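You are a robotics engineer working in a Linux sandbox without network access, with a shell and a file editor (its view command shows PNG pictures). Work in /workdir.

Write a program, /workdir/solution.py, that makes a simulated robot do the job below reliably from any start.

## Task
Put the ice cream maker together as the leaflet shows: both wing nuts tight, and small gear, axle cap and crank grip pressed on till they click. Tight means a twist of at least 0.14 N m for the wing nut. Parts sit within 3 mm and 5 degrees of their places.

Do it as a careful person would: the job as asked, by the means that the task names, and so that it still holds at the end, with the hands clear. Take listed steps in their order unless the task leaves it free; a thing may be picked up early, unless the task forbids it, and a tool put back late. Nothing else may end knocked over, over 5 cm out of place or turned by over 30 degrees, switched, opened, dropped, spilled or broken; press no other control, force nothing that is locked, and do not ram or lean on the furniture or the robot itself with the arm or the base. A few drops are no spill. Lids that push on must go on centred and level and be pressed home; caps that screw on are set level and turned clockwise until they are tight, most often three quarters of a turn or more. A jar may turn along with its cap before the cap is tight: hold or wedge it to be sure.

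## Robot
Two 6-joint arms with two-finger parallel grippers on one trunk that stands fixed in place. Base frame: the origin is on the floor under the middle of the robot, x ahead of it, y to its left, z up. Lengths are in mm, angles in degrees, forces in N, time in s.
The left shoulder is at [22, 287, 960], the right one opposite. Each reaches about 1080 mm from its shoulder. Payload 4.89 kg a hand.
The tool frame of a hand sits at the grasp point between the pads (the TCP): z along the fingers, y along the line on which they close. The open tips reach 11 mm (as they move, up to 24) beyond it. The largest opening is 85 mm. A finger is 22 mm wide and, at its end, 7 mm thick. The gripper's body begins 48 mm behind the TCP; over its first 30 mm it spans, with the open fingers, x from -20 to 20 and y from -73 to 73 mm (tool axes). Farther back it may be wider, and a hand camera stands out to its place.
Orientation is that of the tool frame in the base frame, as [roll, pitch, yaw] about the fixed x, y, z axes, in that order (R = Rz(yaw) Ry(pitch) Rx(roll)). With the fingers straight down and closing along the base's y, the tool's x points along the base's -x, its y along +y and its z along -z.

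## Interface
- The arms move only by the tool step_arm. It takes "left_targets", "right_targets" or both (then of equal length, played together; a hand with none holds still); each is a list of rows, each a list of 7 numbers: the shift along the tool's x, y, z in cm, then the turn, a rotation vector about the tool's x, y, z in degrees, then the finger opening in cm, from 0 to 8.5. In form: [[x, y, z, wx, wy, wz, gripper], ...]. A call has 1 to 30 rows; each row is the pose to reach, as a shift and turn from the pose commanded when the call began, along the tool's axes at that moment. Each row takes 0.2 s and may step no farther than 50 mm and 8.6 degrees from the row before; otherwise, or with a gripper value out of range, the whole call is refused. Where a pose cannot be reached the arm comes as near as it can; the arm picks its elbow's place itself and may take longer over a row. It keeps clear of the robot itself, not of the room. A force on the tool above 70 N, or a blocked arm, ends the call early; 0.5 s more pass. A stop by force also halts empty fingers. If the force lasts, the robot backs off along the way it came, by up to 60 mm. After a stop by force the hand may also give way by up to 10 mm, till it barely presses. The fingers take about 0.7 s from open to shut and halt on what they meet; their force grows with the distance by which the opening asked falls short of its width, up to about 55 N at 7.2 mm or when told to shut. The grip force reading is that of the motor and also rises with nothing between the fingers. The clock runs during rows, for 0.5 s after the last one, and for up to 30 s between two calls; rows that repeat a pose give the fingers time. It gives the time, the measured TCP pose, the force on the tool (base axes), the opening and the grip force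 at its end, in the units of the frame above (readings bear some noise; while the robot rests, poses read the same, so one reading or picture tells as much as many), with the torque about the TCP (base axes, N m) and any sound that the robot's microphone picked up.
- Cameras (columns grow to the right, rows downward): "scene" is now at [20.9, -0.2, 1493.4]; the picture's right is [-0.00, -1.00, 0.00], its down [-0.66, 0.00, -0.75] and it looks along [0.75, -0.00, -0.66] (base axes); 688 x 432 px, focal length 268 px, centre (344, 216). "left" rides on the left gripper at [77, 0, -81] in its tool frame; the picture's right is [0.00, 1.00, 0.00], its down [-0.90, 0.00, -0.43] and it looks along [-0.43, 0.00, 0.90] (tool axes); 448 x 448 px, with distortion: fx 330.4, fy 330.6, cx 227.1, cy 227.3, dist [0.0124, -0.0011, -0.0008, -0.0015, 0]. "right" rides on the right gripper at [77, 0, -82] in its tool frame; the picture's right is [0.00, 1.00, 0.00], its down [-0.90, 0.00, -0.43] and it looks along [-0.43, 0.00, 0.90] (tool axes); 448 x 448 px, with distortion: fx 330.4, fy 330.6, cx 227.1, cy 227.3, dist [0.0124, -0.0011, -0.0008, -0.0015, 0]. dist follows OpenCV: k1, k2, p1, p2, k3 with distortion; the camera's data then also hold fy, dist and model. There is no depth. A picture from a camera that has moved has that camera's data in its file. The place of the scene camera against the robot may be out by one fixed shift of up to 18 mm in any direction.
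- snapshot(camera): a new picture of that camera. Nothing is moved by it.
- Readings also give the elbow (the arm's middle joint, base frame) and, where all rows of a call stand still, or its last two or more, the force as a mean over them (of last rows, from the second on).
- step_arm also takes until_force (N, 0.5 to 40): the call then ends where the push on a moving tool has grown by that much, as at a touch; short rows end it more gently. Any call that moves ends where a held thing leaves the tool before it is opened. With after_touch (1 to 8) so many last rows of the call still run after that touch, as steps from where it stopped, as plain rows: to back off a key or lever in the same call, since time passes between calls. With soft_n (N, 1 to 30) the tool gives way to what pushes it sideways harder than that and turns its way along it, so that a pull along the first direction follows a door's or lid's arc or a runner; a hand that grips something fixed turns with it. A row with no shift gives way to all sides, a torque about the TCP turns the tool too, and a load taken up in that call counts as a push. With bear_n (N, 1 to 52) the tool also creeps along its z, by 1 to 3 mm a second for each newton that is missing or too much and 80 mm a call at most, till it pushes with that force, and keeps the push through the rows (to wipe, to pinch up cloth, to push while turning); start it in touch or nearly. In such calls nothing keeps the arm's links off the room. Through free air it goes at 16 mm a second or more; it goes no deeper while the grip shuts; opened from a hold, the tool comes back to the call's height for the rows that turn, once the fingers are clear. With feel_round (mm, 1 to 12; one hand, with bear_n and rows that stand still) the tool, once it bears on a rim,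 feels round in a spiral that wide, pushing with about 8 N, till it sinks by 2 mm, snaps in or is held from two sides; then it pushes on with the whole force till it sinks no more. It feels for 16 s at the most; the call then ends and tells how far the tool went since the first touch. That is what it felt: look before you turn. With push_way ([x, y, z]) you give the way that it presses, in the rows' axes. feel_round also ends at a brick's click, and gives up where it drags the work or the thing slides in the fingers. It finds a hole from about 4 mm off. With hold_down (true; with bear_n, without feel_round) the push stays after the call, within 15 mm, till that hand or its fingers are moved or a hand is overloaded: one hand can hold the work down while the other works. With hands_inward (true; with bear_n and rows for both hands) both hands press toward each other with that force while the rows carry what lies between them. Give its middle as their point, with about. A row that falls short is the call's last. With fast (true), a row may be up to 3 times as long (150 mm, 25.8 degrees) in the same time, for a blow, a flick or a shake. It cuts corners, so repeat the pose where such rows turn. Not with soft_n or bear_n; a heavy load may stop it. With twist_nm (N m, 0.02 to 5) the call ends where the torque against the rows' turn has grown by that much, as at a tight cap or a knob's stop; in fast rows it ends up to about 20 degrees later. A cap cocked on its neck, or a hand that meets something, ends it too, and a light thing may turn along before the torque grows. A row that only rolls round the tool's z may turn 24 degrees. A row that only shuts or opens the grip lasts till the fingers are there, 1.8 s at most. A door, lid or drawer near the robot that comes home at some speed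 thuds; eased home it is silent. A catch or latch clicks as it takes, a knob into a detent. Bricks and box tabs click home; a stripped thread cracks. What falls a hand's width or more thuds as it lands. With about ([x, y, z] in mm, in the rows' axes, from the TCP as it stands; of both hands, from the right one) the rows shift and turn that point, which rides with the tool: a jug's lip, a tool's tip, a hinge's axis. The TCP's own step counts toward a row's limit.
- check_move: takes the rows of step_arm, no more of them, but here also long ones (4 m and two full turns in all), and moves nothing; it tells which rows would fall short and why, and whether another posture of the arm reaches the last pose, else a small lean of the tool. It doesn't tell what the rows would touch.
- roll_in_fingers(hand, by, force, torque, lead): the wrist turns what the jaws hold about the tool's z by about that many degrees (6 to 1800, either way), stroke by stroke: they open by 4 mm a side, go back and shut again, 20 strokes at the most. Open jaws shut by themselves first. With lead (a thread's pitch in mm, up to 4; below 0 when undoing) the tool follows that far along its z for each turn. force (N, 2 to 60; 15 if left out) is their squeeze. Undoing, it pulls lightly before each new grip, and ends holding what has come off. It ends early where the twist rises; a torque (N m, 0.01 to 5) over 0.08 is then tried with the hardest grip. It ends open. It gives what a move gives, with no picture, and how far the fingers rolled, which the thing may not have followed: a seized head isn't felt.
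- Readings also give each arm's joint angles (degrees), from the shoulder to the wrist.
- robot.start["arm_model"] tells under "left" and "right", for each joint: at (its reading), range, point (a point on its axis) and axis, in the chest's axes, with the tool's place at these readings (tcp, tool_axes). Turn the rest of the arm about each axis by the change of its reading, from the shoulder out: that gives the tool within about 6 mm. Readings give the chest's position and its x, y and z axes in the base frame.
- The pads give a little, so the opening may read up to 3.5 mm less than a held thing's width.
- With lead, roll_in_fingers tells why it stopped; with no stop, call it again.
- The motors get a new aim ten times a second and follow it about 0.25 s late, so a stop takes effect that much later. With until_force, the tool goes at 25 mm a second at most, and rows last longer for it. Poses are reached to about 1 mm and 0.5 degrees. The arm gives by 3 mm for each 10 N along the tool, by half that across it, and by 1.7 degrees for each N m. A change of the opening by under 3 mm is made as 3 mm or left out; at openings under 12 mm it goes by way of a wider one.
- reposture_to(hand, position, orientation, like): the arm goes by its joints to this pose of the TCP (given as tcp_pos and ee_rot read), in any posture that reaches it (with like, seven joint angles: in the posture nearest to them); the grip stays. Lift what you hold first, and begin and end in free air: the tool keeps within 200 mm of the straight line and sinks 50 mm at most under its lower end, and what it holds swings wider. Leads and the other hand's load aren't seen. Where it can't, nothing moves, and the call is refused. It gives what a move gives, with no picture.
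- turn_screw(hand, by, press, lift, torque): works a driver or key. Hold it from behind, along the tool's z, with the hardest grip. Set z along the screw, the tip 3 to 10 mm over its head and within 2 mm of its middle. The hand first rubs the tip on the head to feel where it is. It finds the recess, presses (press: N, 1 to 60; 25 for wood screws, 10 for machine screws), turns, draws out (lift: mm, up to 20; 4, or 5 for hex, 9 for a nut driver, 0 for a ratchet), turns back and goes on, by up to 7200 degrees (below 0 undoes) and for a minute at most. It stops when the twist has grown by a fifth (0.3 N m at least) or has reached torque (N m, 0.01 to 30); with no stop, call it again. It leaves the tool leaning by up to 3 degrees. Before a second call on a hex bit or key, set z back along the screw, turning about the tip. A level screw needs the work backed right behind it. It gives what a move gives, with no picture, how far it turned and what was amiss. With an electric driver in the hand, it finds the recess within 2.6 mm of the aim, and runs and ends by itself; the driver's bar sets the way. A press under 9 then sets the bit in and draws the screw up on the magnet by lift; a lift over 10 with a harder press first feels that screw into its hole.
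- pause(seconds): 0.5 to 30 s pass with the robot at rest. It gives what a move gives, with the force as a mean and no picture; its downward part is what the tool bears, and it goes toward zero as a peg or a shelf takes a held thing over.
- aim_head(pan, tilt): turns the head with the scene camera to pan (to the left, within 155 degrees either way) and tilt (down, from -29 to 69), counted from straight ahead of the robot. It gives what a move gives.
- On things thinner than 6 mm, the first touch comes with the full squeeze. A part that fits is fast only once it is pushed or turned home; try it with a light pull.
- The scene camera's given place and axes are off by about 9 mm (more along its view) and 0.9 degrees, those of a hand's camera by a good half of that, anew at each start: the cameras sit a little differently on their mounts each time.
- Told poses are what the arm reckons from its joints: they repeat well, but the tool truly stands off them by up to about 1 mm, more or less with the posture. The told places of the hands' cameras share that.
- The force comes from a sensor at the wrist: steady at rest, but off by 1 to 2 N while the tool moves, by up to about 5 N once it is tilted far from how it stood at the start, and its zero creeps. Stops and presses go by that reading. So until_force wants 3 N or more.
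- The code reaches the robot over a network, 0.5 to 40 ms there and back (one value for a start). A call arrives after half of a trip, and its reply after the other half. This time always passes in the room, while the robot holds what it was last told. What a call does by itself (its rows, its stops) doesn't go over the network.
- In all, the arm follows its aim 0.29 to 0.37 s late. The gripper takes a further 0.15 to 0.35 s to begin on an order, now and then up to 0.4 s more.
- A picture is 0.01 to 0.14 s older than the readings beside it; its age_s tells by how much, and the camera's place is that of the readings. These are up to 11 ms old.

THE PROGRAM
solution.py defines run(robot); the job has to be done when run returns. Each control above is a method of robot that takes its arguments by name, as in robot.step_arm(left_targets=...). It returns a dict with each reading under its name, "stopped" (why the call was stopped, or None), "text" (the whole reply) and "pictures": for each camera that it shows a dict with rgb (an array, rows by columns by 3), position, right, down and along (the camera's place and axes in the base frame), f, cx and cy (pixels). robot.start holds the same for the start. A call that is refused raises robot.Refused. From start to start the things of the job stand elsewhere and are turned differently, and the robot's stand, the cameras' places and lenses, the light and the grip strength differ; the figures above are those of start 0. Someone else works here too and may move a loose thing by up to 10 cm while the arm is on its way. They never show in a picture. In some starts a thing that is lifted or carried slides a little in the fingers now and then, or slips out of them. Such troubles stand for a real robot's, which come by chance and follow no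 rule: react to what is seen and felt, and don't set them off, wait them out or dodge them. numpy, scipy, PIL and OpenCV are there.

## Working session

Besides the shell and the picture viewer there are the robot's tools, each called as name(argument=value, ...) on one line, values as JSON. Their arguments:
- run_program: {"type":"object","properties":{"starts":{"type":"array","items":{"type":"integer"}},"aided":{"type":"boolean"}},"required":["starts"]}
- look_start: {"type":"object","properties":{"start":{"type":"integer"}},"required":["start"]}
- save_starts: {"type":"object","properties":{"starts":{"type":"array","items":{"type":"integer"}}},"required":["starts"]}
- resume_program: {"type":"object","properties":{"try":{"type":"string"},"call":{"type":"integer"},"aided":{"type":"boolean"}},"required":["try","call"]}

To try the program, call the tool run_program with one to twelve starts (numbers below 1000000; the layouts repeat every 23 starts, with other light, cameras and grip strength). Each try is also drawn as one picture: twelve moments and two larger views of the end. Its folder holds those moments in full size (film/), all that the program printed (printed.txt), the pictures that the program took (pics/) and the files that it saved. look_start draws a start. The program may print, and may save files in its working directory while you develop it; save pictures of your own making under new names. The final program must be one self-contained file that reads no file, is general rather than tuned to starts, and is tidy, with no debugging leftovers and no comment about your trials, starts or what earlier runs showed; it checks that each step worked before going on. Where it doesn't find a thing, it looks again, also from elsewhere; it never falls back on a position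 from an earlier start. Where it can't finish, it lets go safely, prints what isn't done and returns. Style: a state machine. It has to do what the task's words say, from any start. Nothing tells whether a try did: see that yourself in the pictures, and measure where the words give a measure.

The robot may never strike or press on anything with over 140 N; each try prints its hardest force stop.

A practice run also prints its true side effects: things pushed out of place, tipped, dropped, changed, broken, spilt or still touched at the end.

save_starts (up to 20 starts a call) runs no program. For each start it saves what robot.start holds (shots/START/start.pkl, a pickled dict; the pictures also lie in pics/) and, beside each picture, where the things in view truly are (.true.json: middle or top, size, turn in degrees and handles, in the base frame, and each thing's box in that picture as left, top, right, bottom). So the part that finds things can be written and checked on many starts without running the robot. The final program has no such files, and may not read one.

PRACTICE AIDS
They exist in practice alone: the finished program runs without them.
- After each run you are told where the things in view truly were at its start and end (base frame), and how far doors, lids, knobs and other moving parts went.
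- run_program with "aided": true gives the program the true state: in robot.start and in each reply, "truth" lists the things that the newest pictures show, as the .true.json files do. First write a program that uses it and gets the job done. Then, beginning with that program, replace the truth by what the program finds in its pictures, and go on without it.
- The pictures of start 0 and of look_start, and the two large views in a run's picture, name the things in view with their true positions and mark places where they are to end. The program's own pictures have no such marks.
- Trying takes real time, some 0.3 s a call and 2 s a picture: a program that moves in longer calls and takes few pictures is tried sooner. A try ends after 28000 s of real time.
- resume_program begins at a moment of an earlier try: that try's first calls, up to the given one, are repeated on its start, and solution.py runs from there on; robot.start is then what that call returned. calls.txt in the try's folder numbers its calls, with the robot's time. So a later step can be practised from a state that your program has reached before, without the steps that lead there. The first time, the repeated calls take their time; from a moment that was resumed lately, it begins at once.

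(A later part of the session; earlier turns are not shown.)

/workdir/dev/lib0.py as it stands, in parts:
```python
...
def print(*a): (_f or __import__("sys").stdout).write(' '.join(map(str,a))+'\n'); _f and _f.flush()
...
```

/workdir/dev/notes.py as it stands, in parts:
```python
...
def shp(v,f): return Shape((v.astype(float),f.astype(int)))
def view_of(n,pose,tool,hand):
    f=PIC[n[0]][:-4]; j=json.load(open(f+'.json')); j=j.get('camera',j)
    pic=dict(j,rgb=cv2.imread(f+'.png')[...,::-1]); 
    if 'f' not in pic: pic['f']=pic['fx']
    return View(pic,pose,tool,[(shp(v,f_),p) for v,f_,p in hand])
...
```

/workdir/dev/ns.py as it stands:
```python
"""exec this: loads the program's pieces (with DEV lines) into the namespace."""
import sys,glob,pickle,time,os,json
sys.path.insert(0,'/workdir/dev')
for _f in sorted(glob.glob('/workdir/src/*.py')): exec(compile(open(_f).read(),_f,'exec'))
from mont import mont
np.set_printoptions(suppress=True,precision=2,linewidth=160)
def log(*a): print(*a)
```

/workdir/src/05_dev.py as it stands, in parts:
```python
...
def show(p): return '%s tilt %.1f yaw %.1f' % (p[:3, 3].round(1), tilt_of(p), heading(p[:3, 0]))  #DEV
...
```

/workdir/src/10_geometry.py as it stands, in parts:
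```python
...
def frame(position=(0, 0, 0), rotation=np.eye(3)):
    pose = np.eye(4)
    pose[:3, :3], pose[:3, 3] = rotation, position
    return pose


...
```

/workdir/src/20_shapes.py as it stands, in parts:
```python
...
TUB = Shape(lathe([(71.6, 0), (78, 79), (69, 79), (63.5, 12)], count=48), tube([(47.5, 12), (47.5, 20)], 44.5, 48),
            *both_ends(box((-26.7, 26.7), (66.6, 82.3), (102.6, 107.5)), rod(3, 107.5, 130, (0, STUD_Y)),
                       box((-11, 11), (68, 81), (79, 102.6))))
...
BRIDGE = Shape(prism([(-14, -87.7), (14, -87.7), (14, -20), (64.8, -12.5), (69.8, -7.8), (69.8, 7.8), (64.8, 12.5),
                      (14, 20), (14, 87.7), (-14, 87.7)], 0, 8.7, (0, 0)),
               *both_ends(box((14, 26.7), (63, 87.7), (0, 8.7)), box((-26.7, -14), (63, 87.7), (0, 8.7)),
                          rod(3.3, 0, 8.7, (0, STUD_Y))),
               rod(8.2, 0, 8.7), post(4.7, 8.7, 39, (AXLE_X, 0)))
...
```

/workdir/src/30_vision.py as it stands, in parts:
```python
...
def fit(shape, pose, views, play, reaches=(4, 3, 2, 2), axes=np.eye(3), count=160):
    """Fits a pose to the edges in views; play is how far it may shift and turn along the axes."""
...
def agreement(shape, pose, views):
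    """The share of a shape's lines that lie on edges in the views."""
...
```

View /tmp/n.png

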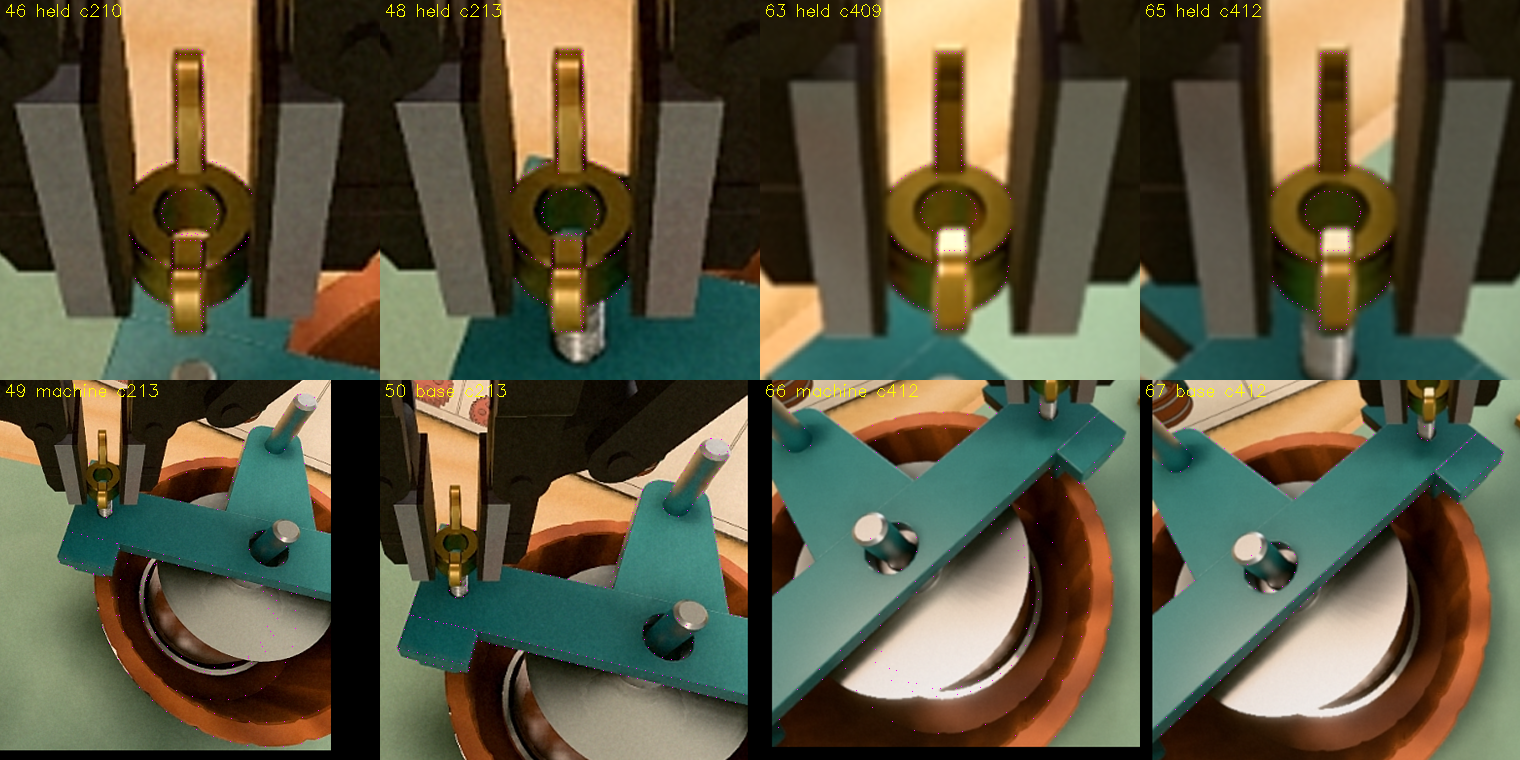

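```bash
cd /workdir && grep -v '^    \. \|^stroke' runs/020_start27/log.txt | cut -c1-150 | tail -22; awk '/== insert left wing nut call 331/,/stroke 2 /' runs/020_start27/log.txt | cut -c1-150; grep -n "feel" dev/x0.py dev/lib0.py | head; grep -l feel_round runs/*/solution.py; grep -i -A3 "feel\|felt" runs/016*/printed.txt | cut -c1-400 | head -50
```

```text
    truth wing nut [839.0, 75.0, 885.0] yaw 143.0 tilt 0 z [876.0, 894.0]; wing nut [814.0, -49.0, 780.0] yaw 138.0 tilt 0 z [771.0, 789.0]; ice cream
!! TROUBLE Trouble('the part is not fast')
== recover right wing nut call 957 time 2394.8
== choose right wing nut call 958 time 2397.8
== screw right wing nut call 958 time 2397.8
machine 0.44 [840.6   2.5 760.3] tilt 0.0 yaw -0.2 #101
== check right wing nut call 1000 time 2538.2
machine 0.45 [840.6   1.9 760.5] tilt 0.0 yaw 0.1 #102
check 0.09 off [-3.35 -5.85  8.53] tilt 0.18 yaw -73.99 #103
    truth wing nut [839.0, 75.0, 885.0] yaw 143.0 tilt 0 z [876.0, 894.0]; wing nut [814.0, -49.0, 780.0] yaw 138.0 tilt 0 z [771.0, 789.0]; ice cream
!! TROUBLE Trouble('the part is not fast')
== recover right wing nut call 1004 time 2543.3
== choose right wing nut call 1005 time 2546.2
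== screw right wing nut call 1005 time 2546.2
machine 0.41 [840.4   3.2 760.5] tilt 0.0 yaw -0.2 #104
== check right wing nut call 1047 time 2685.6
machine 0.3 [840.7   3.7 760.5] tilt 0.0 yaw -0.1 #105
machine 0.3 [840.7   3.7 760.5] tilt 0.0 yaw -0.1 #106
!! TROUBLE Trouble('the machine is not where it was')
== recover right wing nut call 1051 time 2690.6
== withdraw right wing nut call 1052 time 2693.6
== report right wing nut call 1053 time 2696.7
== insert left wing nut call 331 time 541.4
    . 332 [542.6] l n1  p[839.8, 73.5, 941.4] F[-0.4, 0.3, 1.0] T[-0.02, -0.08, -0.01] w14.1  
    . 333 [544.4] l n6 {'until_force': 5} p[838.8, 73.2, 920.6] F[-1.2, 0.1, 1.7] T[0.0, -0.18, 0.01] w14.1  
held 0.55 moved [-0.03 -0.09 -0.01] [0.11 0.25 0.21] #55
    truth wing nut [839.0, 74.0, 905.0] yaw -120.0 tilt 0 z [896.0, 914.0]; wing nut [644.0, 173.0, 768.0] yaw -49.0 tilt 0 z [759.0, 777.0]; ice crea
machine 0.5 [839.3   0.9 759.3] tilt 0.0 yaw -0.1 #56
  base bridge 0.57 [ -0.4  -0.3 107.8] tilt 0.1 yaw 0.4 #57
    . 335 [545.7] l n2  p[838.7, 73.2, 916.7] F[-1.1, 0.3, 1.6] T[-0.02, -0.19, -0.01] w14.1  
    . 336 [546.7] l n2  p[838.8, 73.2, 916.8] F[-1.0, 0.2, 1.6] T[0.0, -0.17, 0.0] w14.1  
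    . 337 [547.8] l n2  p[838.7, 73.5, 915.7] F[-0.8, 0.2, 1.5] T[-0.01, -0.15, 0.0] w14.1  
    . 338 [549.1] l n6 {'until_force': 4} p[838.9, 73.7, 912.7] F[0.0, 0.0, 1.0] T[0.01, -0.21, -0.02] w14.1 in row 4 (left hand): the force on the to
peck 0 foot 129.32 gate 130
    . 339 [549.9] l n1  p[838.9, 73.5, 916.7] F[-1.0, 0.4, 1.2] T[-0.02, -0.16, -0.01] w14.1  
    . 340 [551.0] l n2  p[838.0, 72.2, 916.3] F[-0.6, 0.4, 1.8] T[-0.04, -0.12, -0.01] w14.1  
    . 341 [552.0] l n2  p[838.1, 72.0, 916.6] F[-0.4, 0.2, 1.2] T[-0.01, -0.08, -0.02] w14.1  
    . 342 [553.0] l n2  p[837.9, 72.3, 916.2] F[-1.2, 0.1, 1.6] T[0.01, -0.18, -0.03] w14.1  
    . 343 [554.3] l n6 {'until_force': 4} p[837.6, 72.3, 913.7] F[-1.1, 0.0, 2.7] T[0.05, -0.15, 0.0] w14.1 in row 4 (left hand): the force on the too
peck 1 foot 130.32 gate 130
    . 344 [555.1] l n1  p[837.8, 72.3, 916.9] F[-0.7, 0.4, 1.4] T[-0.04, -0.13, 0.0] w14.1  
    . 345 [556.2] l n2  p[839.6, 74.2, 915.7] F[-0.9, 0.0, 1.5] T[0.02, -0.17, -0.02] w14.1  
    . 346 [557.2] l n2  p[839.5, 74.0, 916.7] F[-0.7, 0.2, 1.3] T[-0.02, -0.14, -0.02] w14.1  
    . 347 [558.2] l n2  p[839.5, 74.2, 916.7] F[-1.1, 0.2, 1.3] T[-0.01, -0.18, -0.01] w14.1  
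    . 348 [559.9] l n6 {'until_force': 4} p[839.5, 74.5, 907.1] F[-0.6, -1.1, 2.9] T[0.09, -0.15, 0.01] w14.1 in row 6 (left hand): the force on the t
peck 2 foot 123.72 gate 130
seated 123.72 of 123
    . 349 [561.3] l n2  p[839.5, 74.5, 907.1] F[-0.8, -0.3, 1.8] T[0.08, -0.14, 0.01] w24.8  
    . 350 [563.2] l n6  p[839.4, 75.4, 966.4] F[-1.0, 0.2, 1.3] T[-0.01, -0.15, -0.02] w24.8  
== screw left wing nut call 350 time 563.2
    . 351 [567.5] l n18  p[839.7, 74.4, 949.3] F[-0.9, 0.1, 1.8] T[0.01, -0.14, 0.0] w44.8  
    . 352 [569.9] l n9  p[839.2, 74.2, 942.5] F[-0.7, 0.4, 1.4] T[-0.04, -0.12, -0.03] w44.8  
machine 0.54 [840.    2.4 759.3] tilt 0.0 yaw -0.2 #58
    . 354 [571.1] l n2  p[839.4, 75.2, 929.8] F[-1.1, 0.3, 2.0] T[-0.02, -0.17, -0.03] w44.8  
    . 355 [573.2] l n7 {'until_force': 5} p[839.0, 75.8, 906.5] F[-0.9, 0.1, 2.0] T[0.0, -0.14, -0.01] w44.8  
    . 356 [574.2] l n2  p[839.3, 75.7, 907.6] F[-0.9, 0.2, 1.6] T[-0.01, -0.16, -0.03] w44.8  
    . 357 [577.4] l n9 {'twist_nm': 0.1} p[839.4, 75.9, 906.9] F[-0.7, 0.4, 1.6] T[-0.01, -0.14, 0.05] w16.6  
stroke 0 angle 94.75 twist 0.08
    . 358 [580.2] l n9  p[839.4, 75.5, 907.3] F[-0.9, 0.2, 1.8] T[-0.03, -0.13, -0.02] w44.0  
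    . 359 [586.1] l n22 {'twist_nm': 0.1} p[839.4, 75.4, 907.3] F[-0.8, 0.5, 1.8] T[-0.05, -0.18, 0.01] w17.0  
stroke 1 angle 95.15 twist 0.03
    . 360 [589.1] l n9  p[839.4, 75.5, 907.7] F[-0.5, 0.6, 1.8] T[-0.06, -0.08, -0.02] w44.0  
    . 361 [595.4] l n22 {'twist_nm': 0.1} p[839.4, 75.5, 907.2] F[-0.6, 0.1, 1.7] T[0.02, -0.14, 0.02] w17.0  
stroke 2 angle 95.25 twist 0.04
runs/016_start27/solution.py
```

```bash
cd /workdir && grep -n -B3 -A6 "feel_round" runs/016_start27/solution.py | cut -c1-260; cut -c1-420 runs/016_start27/printed.txt | grep -n -i "feel\|first touch" | head -20; ls runs/016_start27; python3 dev/notes.py 020 104 105 102
```

```text
108-    b.verbose=False; b.move(h,q+[*err,clear+45],R2,settle=0); b.verbose=True; b.move(h,q+[*err,clear+6],R2,settle=3); seen(b,h,name); print('expect z',q[2])
109-    down(b,h,clear+10,2.5,f=4); seen(b,h,name)
110-    if b.pose(h)[0][2]>q[2]+3:
111:        b.rows(h,[[0]*7]*3,bear_n=8,feel_round=3,push_way=list(R2.T@-UP)); b.rep(h,'feel'); seen(b,h,name); b.truth('tub')
112-        if b.pose(h)[0][2]>q[2]+3: down(b,h,b.pose(h)[0][2]-q[2]+3,2.5,f=4); seen(b,h,name)
113-    if press:
114-        for f in (15,30,45):
115-            b.rows(h,[[0]*7]*5,bear_n=f,push_way=list(R2.T@-UP)); b.rep(h,f'bear{f}')
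116-            if 'heard' in b.last['text']: break
117-        seen(b,h,name); b.truth('tub')
calls.txt
film
film.png
log.txt
pics
printed.txt
shots.pkl
solution.py
```

View /tmp/n.png

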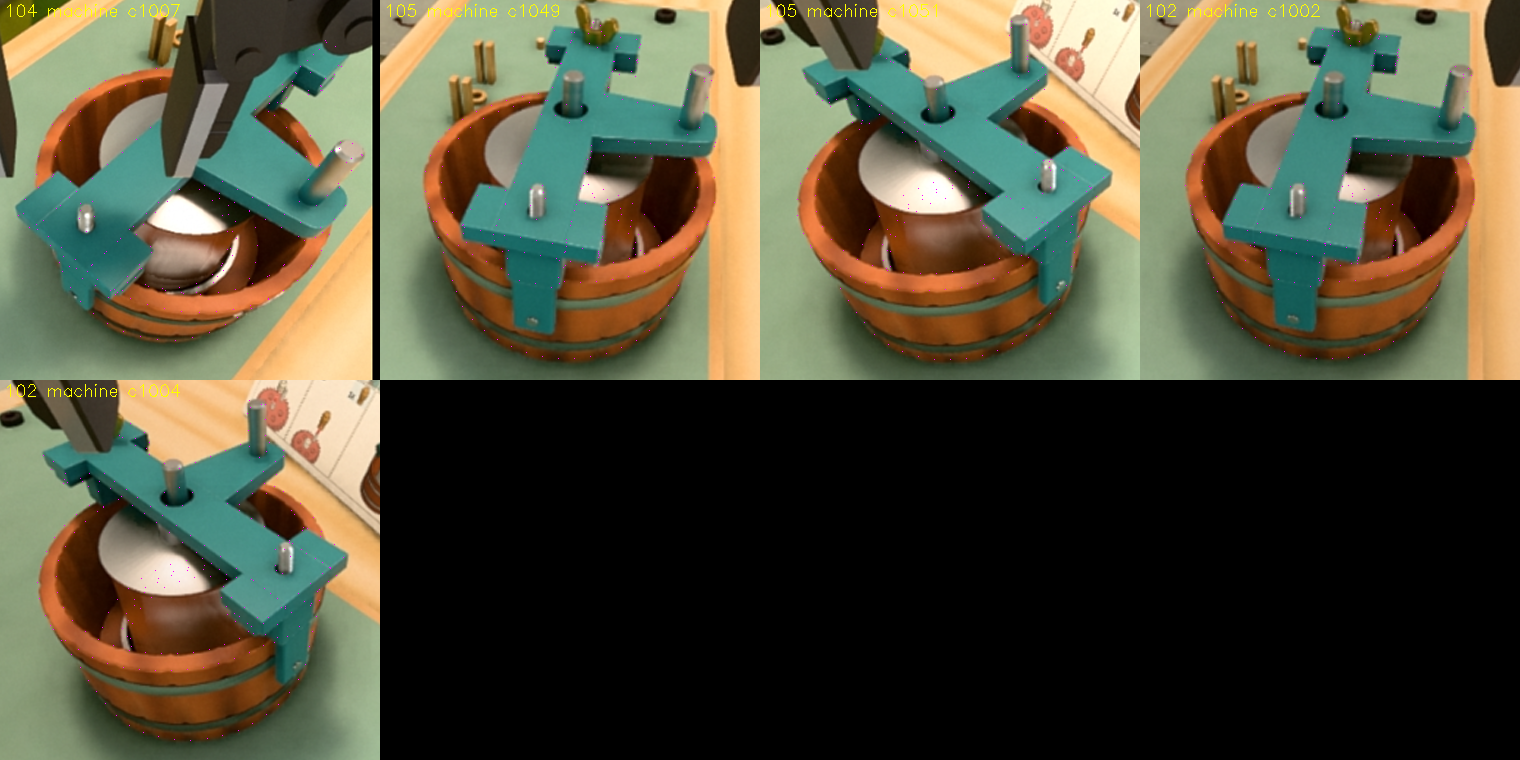

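```bash
cd /workdir && cut -c1-330 runs/016_start27/log.txt | grep -n -i -A1 "feel" | head -30; cat > /tmp/t.py <<'E'
import sys; sys.argv=['x','020']
exec(open('/workdir/dev/notes.py').read())
for k in (38,59,69,75,99,102,105):
    _,tag,views,items=N[k]; V=[view_of(*v) for v in views]; v,f,p=items[0]; sh=shp(v,f)
    print(k,tag,show(p),'det',np.linalg.det(p[:3,:3]),'agr',agreement(sh,p,V),'bridge',v[len(TUB.vertices):].mean(0)-BRIDGE.vertices.mean(0), v[:len(TUB.vertices)].mean(0)-TUB.vertices.mean(0))
    for z in (759,759.5,760.5):
        q=fit(sh,frame((840,2,z),p[:3,:3]),V,(2,2,0.01,.02,.02,2),count=240); print('    ',show(q),agreement(sh,q,V))
E
python3 /tmp/t.py
```

```text
7:[478.6] feel p[890.6,1.1,902.8] r[179.9,15.4,165.0] F[-0.5,0.0,2.6] T[0.04,0.01,0.0] w24.1 gf54.6 el36.7 in row 3 (left hand): it sank and bears again,or is held from two  ['the left tool went since the first touch: [-1.9,-1.3,-29.8]']
8-   truth wheel spacer [896.0, 0.0, 880.0] 116.0 0 [876.0, 885.0]
--
20:[508.4] feel p[837.6,-0.9,912.9] r[179.8,9.7,179.8] F[-1.2,0.4,2.7] T[0.0,-0.16,-0.01] w35.1 gf54.2 el43.7 in row 3 (right hand): it sank and bears again,or is held from two ['the right tool went since the first touch: [2.8,-1.9,-8.6]']
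21-   truth small gear [841.0, 0.0, 891.0] -179.0 0 [886.0, 896.0]
--
37:[538.1] feel p[920.4,-0.5,932.1] r[-179.7,27.2,-179.6] F[-2.8,-0.3,1.2] T[-0.03,-0.33,-0.03] w8.1 gf54.7 el38.0 in row 3 (right hand): it sank and bears again,or is held from two ['the right tool went since the first touch: [0.2,-1.3,-11.8]']
38-   truth crank wheel [898.0, 0.0, 912.0] -89.0 7 [892.0, 933.0]
--
52:[570.0] feel p[893.1,-11.1,925.1] r[-179.8,19.0,-165.7] F[9.0,-2.7,8.1] T[-0.05,-0.33,-0.05] w17.8 gf55.1 el41.8  ['the right tool went since the first touch: [1.6,-7.6,0.0]']
53-   truth axle cap [899.0, -9.0, 905.0] -91.0 1 [897.0, 913.0]
--
71:[599.0] feel p[916.1,-10.8,932.0] r[179.7,51.5,-170.5] F[-4.1,1.7,2.2] T[0.1,-0.3,-0.12] w22.6 gf54.8 el63.5 in row 3 (right hand): it sank and bears again,or is held from two ['the right tool went since the first touch: [-0.4,0.8,-0.7]','heard: snap']
72-   truth crank grip [930.0, -8.0, 913.0] -145.0 3 [894.0, 932.0]
38 machine [840.4   0.2 759.4] tilt 0.0 yaw -0.6 det 1.0000000000000002 agr 0.4846575068378826 bridge [ -0.46  -0.34 108.  ] [ 0. -0. -0.]
     [840.6   0.3 759. ] tilt 0.0 yaw -0.7 0.49134139769459256
     [840.3   0.3 759.5] tilt 0.0 yaw -0.7 0.4862977823684707
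     [839.7   0.4 760.5] tilt 0.0 yaw -0.5 0.44794159361001346
59 machine [839.3   2.4 759.4] tilt 0.0 yaw -0.0 det 1.0000000000000002 agr 0.5228323693523734 bridge [ -0.38  -0.23 107.76] [ 0. -0. -0.]
     [839.5   2.1 759. ] tilt 0.0 yaw 0.0 0.5234372526667944
     [839.3   2.4 759.5] tilt 0.0 yaw 0.0 0.5222487542880785
     [838.8   2.8 760.5] tilt 0.0 yaw 0.1 0.47203429596962
69 machine [840.6   2.3 759.5] tilt 0.0 yaw -0.1 det 0.9999999999999998 agr 0.44689713943895104 bridge [ -0.31  -0.26 107.77] [ 0. -0. -0.]
     [840.6   2.5 759. ] tilt 0.0 yaw -0.1 0.4317838529462993
     [840.6   2.3 759.5] tilt 0.0 yaw -0.1 0.4417530798026568
     [840.4   1.5 760.5] tilt 0.0 yaw 0.0 0.435344398011025
75 machine [840.4   2.  759.8] tilt 0.0 yaw -0.2 det 1.0 agr 0.45011019995592655 bridge [ -0.31  -0.26 107.77] [ 0. -0. -0.]
     [840.7   2.7 759. ] tilt 0.0 yaw -0.2 0.41248672917159007
     [840.5   2.3 759.5] tilt 0.0 yaw -0.2 0.44415196589327866
     [840.3   1.5 760.5] tilt 0.0 yaw -0.3 0.44674684224772465
99 machine [840.5   1.9 760.3] tilt 0.0 yaw -0.1 det 1.0 agr 0.45328652525410784 bridge [ -0.3   -0.25 107.56] [-0.   -0.   -0.08]
     [840.8   2.8 759. ] tilt 0.0 yaw -0.1 0.3976103665541955
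     [840.7   2.5 759.5] tilt 0.0 yaw -0.2 0.42669697019871655
     [840.5   1.7 760.5] tilt 0.0 yaw -0.1 0.4561085922751534
102 machine [840.6   1.9 760.5] tilt 0.0 yaw 0.1 det 0.9999999999999997 agr 0.4460639289578405 bridge [ -0.28  -0.25 106.93] [ 0.    0.   -0.33]
     [840.9   2.6 759. ] tilt 0.0 yaw 0.3 0.3574589247883884
     [840.7   2.4 759.5] tilt 0.0 yaw 0.2 0.39073739104934696
     [840.4   1.9 760.5] tilt 0.0 yaw -0.2 0.44972532178324304
105 machine [840.7   3.7 760.5] tilt 0.0 yaw -0.1 det 1.0000000000000002 agr 0.273764814524598 bridge [ -0.22  -0.25 104.45] [ 0.    0.   -1.32]
     [840.6   3.8 759. ] tilt 0.0 yaw -0.5 0.2416609882116356
     [840.8   3.6 759.5] tilt 0.0 yaw 0.3 0.2661457416669987
     [840.9   3.3 760.5] tilt 0.0 yaw 0.2 0.3052736296777002
```

```bash
cd /workdir && awk '/== pick left wing nut call 179/,/== look left wing nut call 191/' runs/020_start27/log.txt | cut -c1-220; awk '/== look dasher call 60/,/== look can cover call 93/' runs/020_start27/log.txt | grep -v truth | cut -c1-160
```

```text
== pick left wing nut call 179 time 326.5
    . 180 [339.1] l n14  p[843.6, 304.2, 846.0] F[-0.9, 0.5, 1.5] T[0.01, -0.18, 0.06] w20.7  
ready 0.55 of 0.55 [-0.1  0.1 -0.3] tilt 0.5 yaw -0.0 #43
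    truth wing nut [849.0, 291.0, 766.0] yaw -118.0 tilt 90 z [754.0, 777.0]; wing nut [644.0, 173.0, 768.0] yaw -49.0 tilt 0 z [759.0, 777.0]; ice cream maker tub [840.0, 0.0, 824.0] yaw -90.0 tilt 0 z [759.0, 889.0]
    . 182 [340.3] l n2  p[844.6, 305.3, 846.6] F[-0.5, 0.1, 1.8] T[0.05, -0.15, 0.04] w20.7  
    . 183 [343.7] l n14 {'until_force': 5} p[835.9, 289.1, 789.3] F[-0.5, 0.0, 2.0] T[0.1, -0.12, 0.04] w20.4  
    . 184 [345.3] l n2  p[835.8, 289.1, 789.3] F[-0.7, 0.3, 1.9] T[0.07, -0.14, 0.03] w9.2  
    . 185 [346.8] l n4 {'until_force': 15} p[836.0, 288.9, 803.5] F[-0.6, 0.1, 0.8] T[0.03, -0.13, 0.02] w9.2  
== set_down left wing nut call 185 time 346.8
    . 186 [348.0] l n2  p[835.8, 288.8, 843.5] F[-0.7, -0.1, 0.9] T[0.05, -0.11, -0.01] w9.2  
    . 187 [351.4] l n14  p[704.0, 334.4, 874.0] F[-1.0, 1.1, -0.2] T[-0.03, -0.08, -0.09] w9.2  
    . 188 [353.1] l n5  p[704.1, 335.4, 809.3] F[-0.6, 1.1, 0.4] T[-0.13, -0.05, -0.02] w9.2  
    . 189 [354.9] l n13 {'until_force': 3.5} p[703.3, 335.4, 799.2] F[-0.7, 1.1, 0.5] T[-0.11, -0.07, -0.07] w9.2 in row 6 (left hand): the force on the tool changed by as much as was asked; the commanded pose now li 
set down [718.1 345.6 773.7] tilt 23.8 yaw -179.9
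    . 190 [356.5] l n2  p[703.3, 335.4, 799.1] F[-0.9, 1.1, 0.5] T[-0.12, -0.07, -0.07] w20.7  
    . 191 [358.3] l n6  p[703.3, 280.9, 823.0] F[-1.0, 1.7, 0.2] T[-0.11, -0.09, -0.1] w20.7  
== choose left wing nut call 191 time 358.3
== look left wing nut call 191 time 358.3
== look dasher call 60 time 118.1
    . 61 [120.8] l n7  p[667.5, 170.7, 968.7] F[0.2, 0.1, -0.1] T[0.01, 0.01, -0.01] w85.1  
    . 63 [124.1] l n13  p[714.8, 227.6, 968.8] F[-0.2, -0.3, 0.5] T[0.06, -0.04, 0.0] w85.1  
look 0.79 [724.5 170.1 760.4] tilt 0.2 yaw 179.9 #8
== plan dasher call 64 time 124.1
plan [724.4 170.2 820.9] tilt 0.2 yaw 179.9 roll -0 1.08 left w 9.6 lean 15.86 to None
== pick dasher call 64 time 124.1
    . 65 [127.9] l n7  p[735.1, 152.2, 944.9] F[-0.1, 0.1, 0.5] T[-0.02, -0.04, 0.0] w20.4  
ready 0.54 of 0.62 [0.2 0.2 0. ] tilt 0.4 yaw -0.1 #9
    . 67 [129.1] l n2  p[735.0, 152.2, 943.6] F[-0.3, 0.4, 0.6] T[-0.06, -0.08, 0.0] w20.4  
    . 68 [130.1] l n2  p[736.3, 151.4, 944.7] F[-0.4, 0.2, 0.4] T[-0.02, -0.08, -0.02] w20.4  
    . 69 [133.5] l n14 {'until_force': 5} p[727.6, 166.0, 886.6] F[-0.6, -0.1, 0.8] T[0.0, -0.1, 0.03] w20.4  
    . 70 [135.2] l n2  p[727.6, 166.1, 886.6] F[-0.5, 0.1, 1.0] T[-0.03, -0.11, 0.03] w10.0  
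    . 71 [136.6] l n4 {'until_force': 15} p[727.4, 166.1, 900.5] F[-0.6, 0.0, -0.6] T[0.0, -0.1, -0.03] w10.0  
== line_up dasher call 71 time 136.6
    . 72 [138.4] l n5  p[727.3, 166.8, 1020.5] F[-0.1, 0.3, -0.9] T[-0.01, -0.02, 0.01] w10.0  
    . 73 [142.6] l n18  p[811.5, 49.7, 1031.1] F[-0.2, -0.1, -0.5] T[0.01, -0.04, 0.01] w10.0  
    . 74 [145.1] l n9  p[837.5, 4.3, 1044.5] F[-0.6, -0.2, -0.6] T[0.03, -0.08, 0.04] w10.0  
held 0.34 moved [-0.26 -0.4  -0.07] [-0.05 -0.07 -0.33] #10
machine 0.59 [840.3   1.  759.3] tilt 0.0 yaw 0.1 #11
== insert dasher call 75 time 145.1
    . 76 [146.2] l n1  p[837.1, 5.0, 1044.2] F[0.0, 0.3, -0.3] T[-0.02, 0.0, 0.0] w10.0  
    . 77 [149.6] l n14 {'until_force': 5} p[836.4, 4.6, 983.0] F[-0.3, -0.1, 0.1] T[0.05, -0.03, 0.03] w10.0  
held 0.39 moved [-0.26  0.07 -0.1 ] [-0.   -0.08  0.18] #12
machine 0.57 [839.9   0.9 759.4] tilt 0.0 yaw 0.1 #13
  base can 0.59 [ 0.2  0.2 11.9] tilt 0.5 yaw 74.4 #14
    . 79 [151.0] l n2  p[837.1, 4.8, 978.1] F[-0.4, 0.3, 0.0] T[-0.02, -0.04, 0.03] w10.0  
    . 80 [152.0] l n2  p[836.0, 5.5, 979.1] F[-0.2, 0.1, -0.2] T[-0.01, -0.02, 0.0] w10.0  
    . 81 [153.1] l n2  p[836.1, 4.6, 978.8] F[-0.3, 0.0, 0.0] T[0.03, -0.04, 0.03] w10.0  
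    . 82 [159.3] l n28 {'until_force': 4} p[837.4, 4.5, 911.7] F[-0.6, -0.2, 0.2] T[0.06, -0.08, 0.03] w10.0  
peck 0 foot 26.15 gate 90
held 0.51 moved [-0.18 -0.14 -0.06] [-0.   -0.12 -0.27] #15
machine 0.53 [840.3   1.1 759.4] tilt 0.0 yaw 0.2 #16
  base can 0.51 [ 0.3  0.2 11.9] tilt 0.5 yaw 74.4 #17
    . 84 [160.7] l n2  p[837.4, 5.7, 908.5] F[0.0, -0.1, 0.1] T[0.04, 0.0, 0.03] w10.0  
    . 85 [161.7] l n2  p[837.5, 4.9, 909.7] F[-0.2, 0.1, -0.1] T[0.0, -0.02, 0.02] w10.0  
    . 86 [162.7] l n2  p[837.4, 4.5, 907.8] F[-1.0, 0.2, 0.1] T[0.0, -0.13, 0.04] w10.0  
    . 87 [164.4] l n5 {'until_force': 4} p[837.4, 4.3, 901.5] F[-0.2, 0.2, 1.2] T[0.01, -0.04, 0.04] w10.0 in row 5 (left hand): the force on the tool changed b
peck 0 foot 15.94 gate 20
seated 15.94 of 15
    . 88 [166.0] l n2  p[837.4, 4.3, 901.4] F[-0.2, 0.3, 0.9] T[-0.01, -0.03, 0.04] w21.5  
    . 89 [167.9] l n6  p[828.8, 18.9, 958.7] F[-0.4, -0.2, 0.4] T[0.04, -0.07, 0.03] w21.5  
== check dasher call 89 time 167.9
    . 90 [172.4] l n18  p[755.3, -17.6, 967.3] F[0.2, -0.1, -0.1] T[0.04, 0.01, 0.02] w85.1  
    . 92 [175.4] l n11  p[782.3, 66.0, 967.8] F[-0.6, -0.3, -0.1] T[0.02, -0.11, 0.04] w85.1  
machine 0.58 [840.   -0.1 759.4] tilt 0.0 yaw 0.1 #18
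check 0.65 off [1.05 0.34 0.18] tilt 0.48 yaw -0.07 #19
== choose dasher call 93 time 175.4
== look can cover call 93 time 175.4
```

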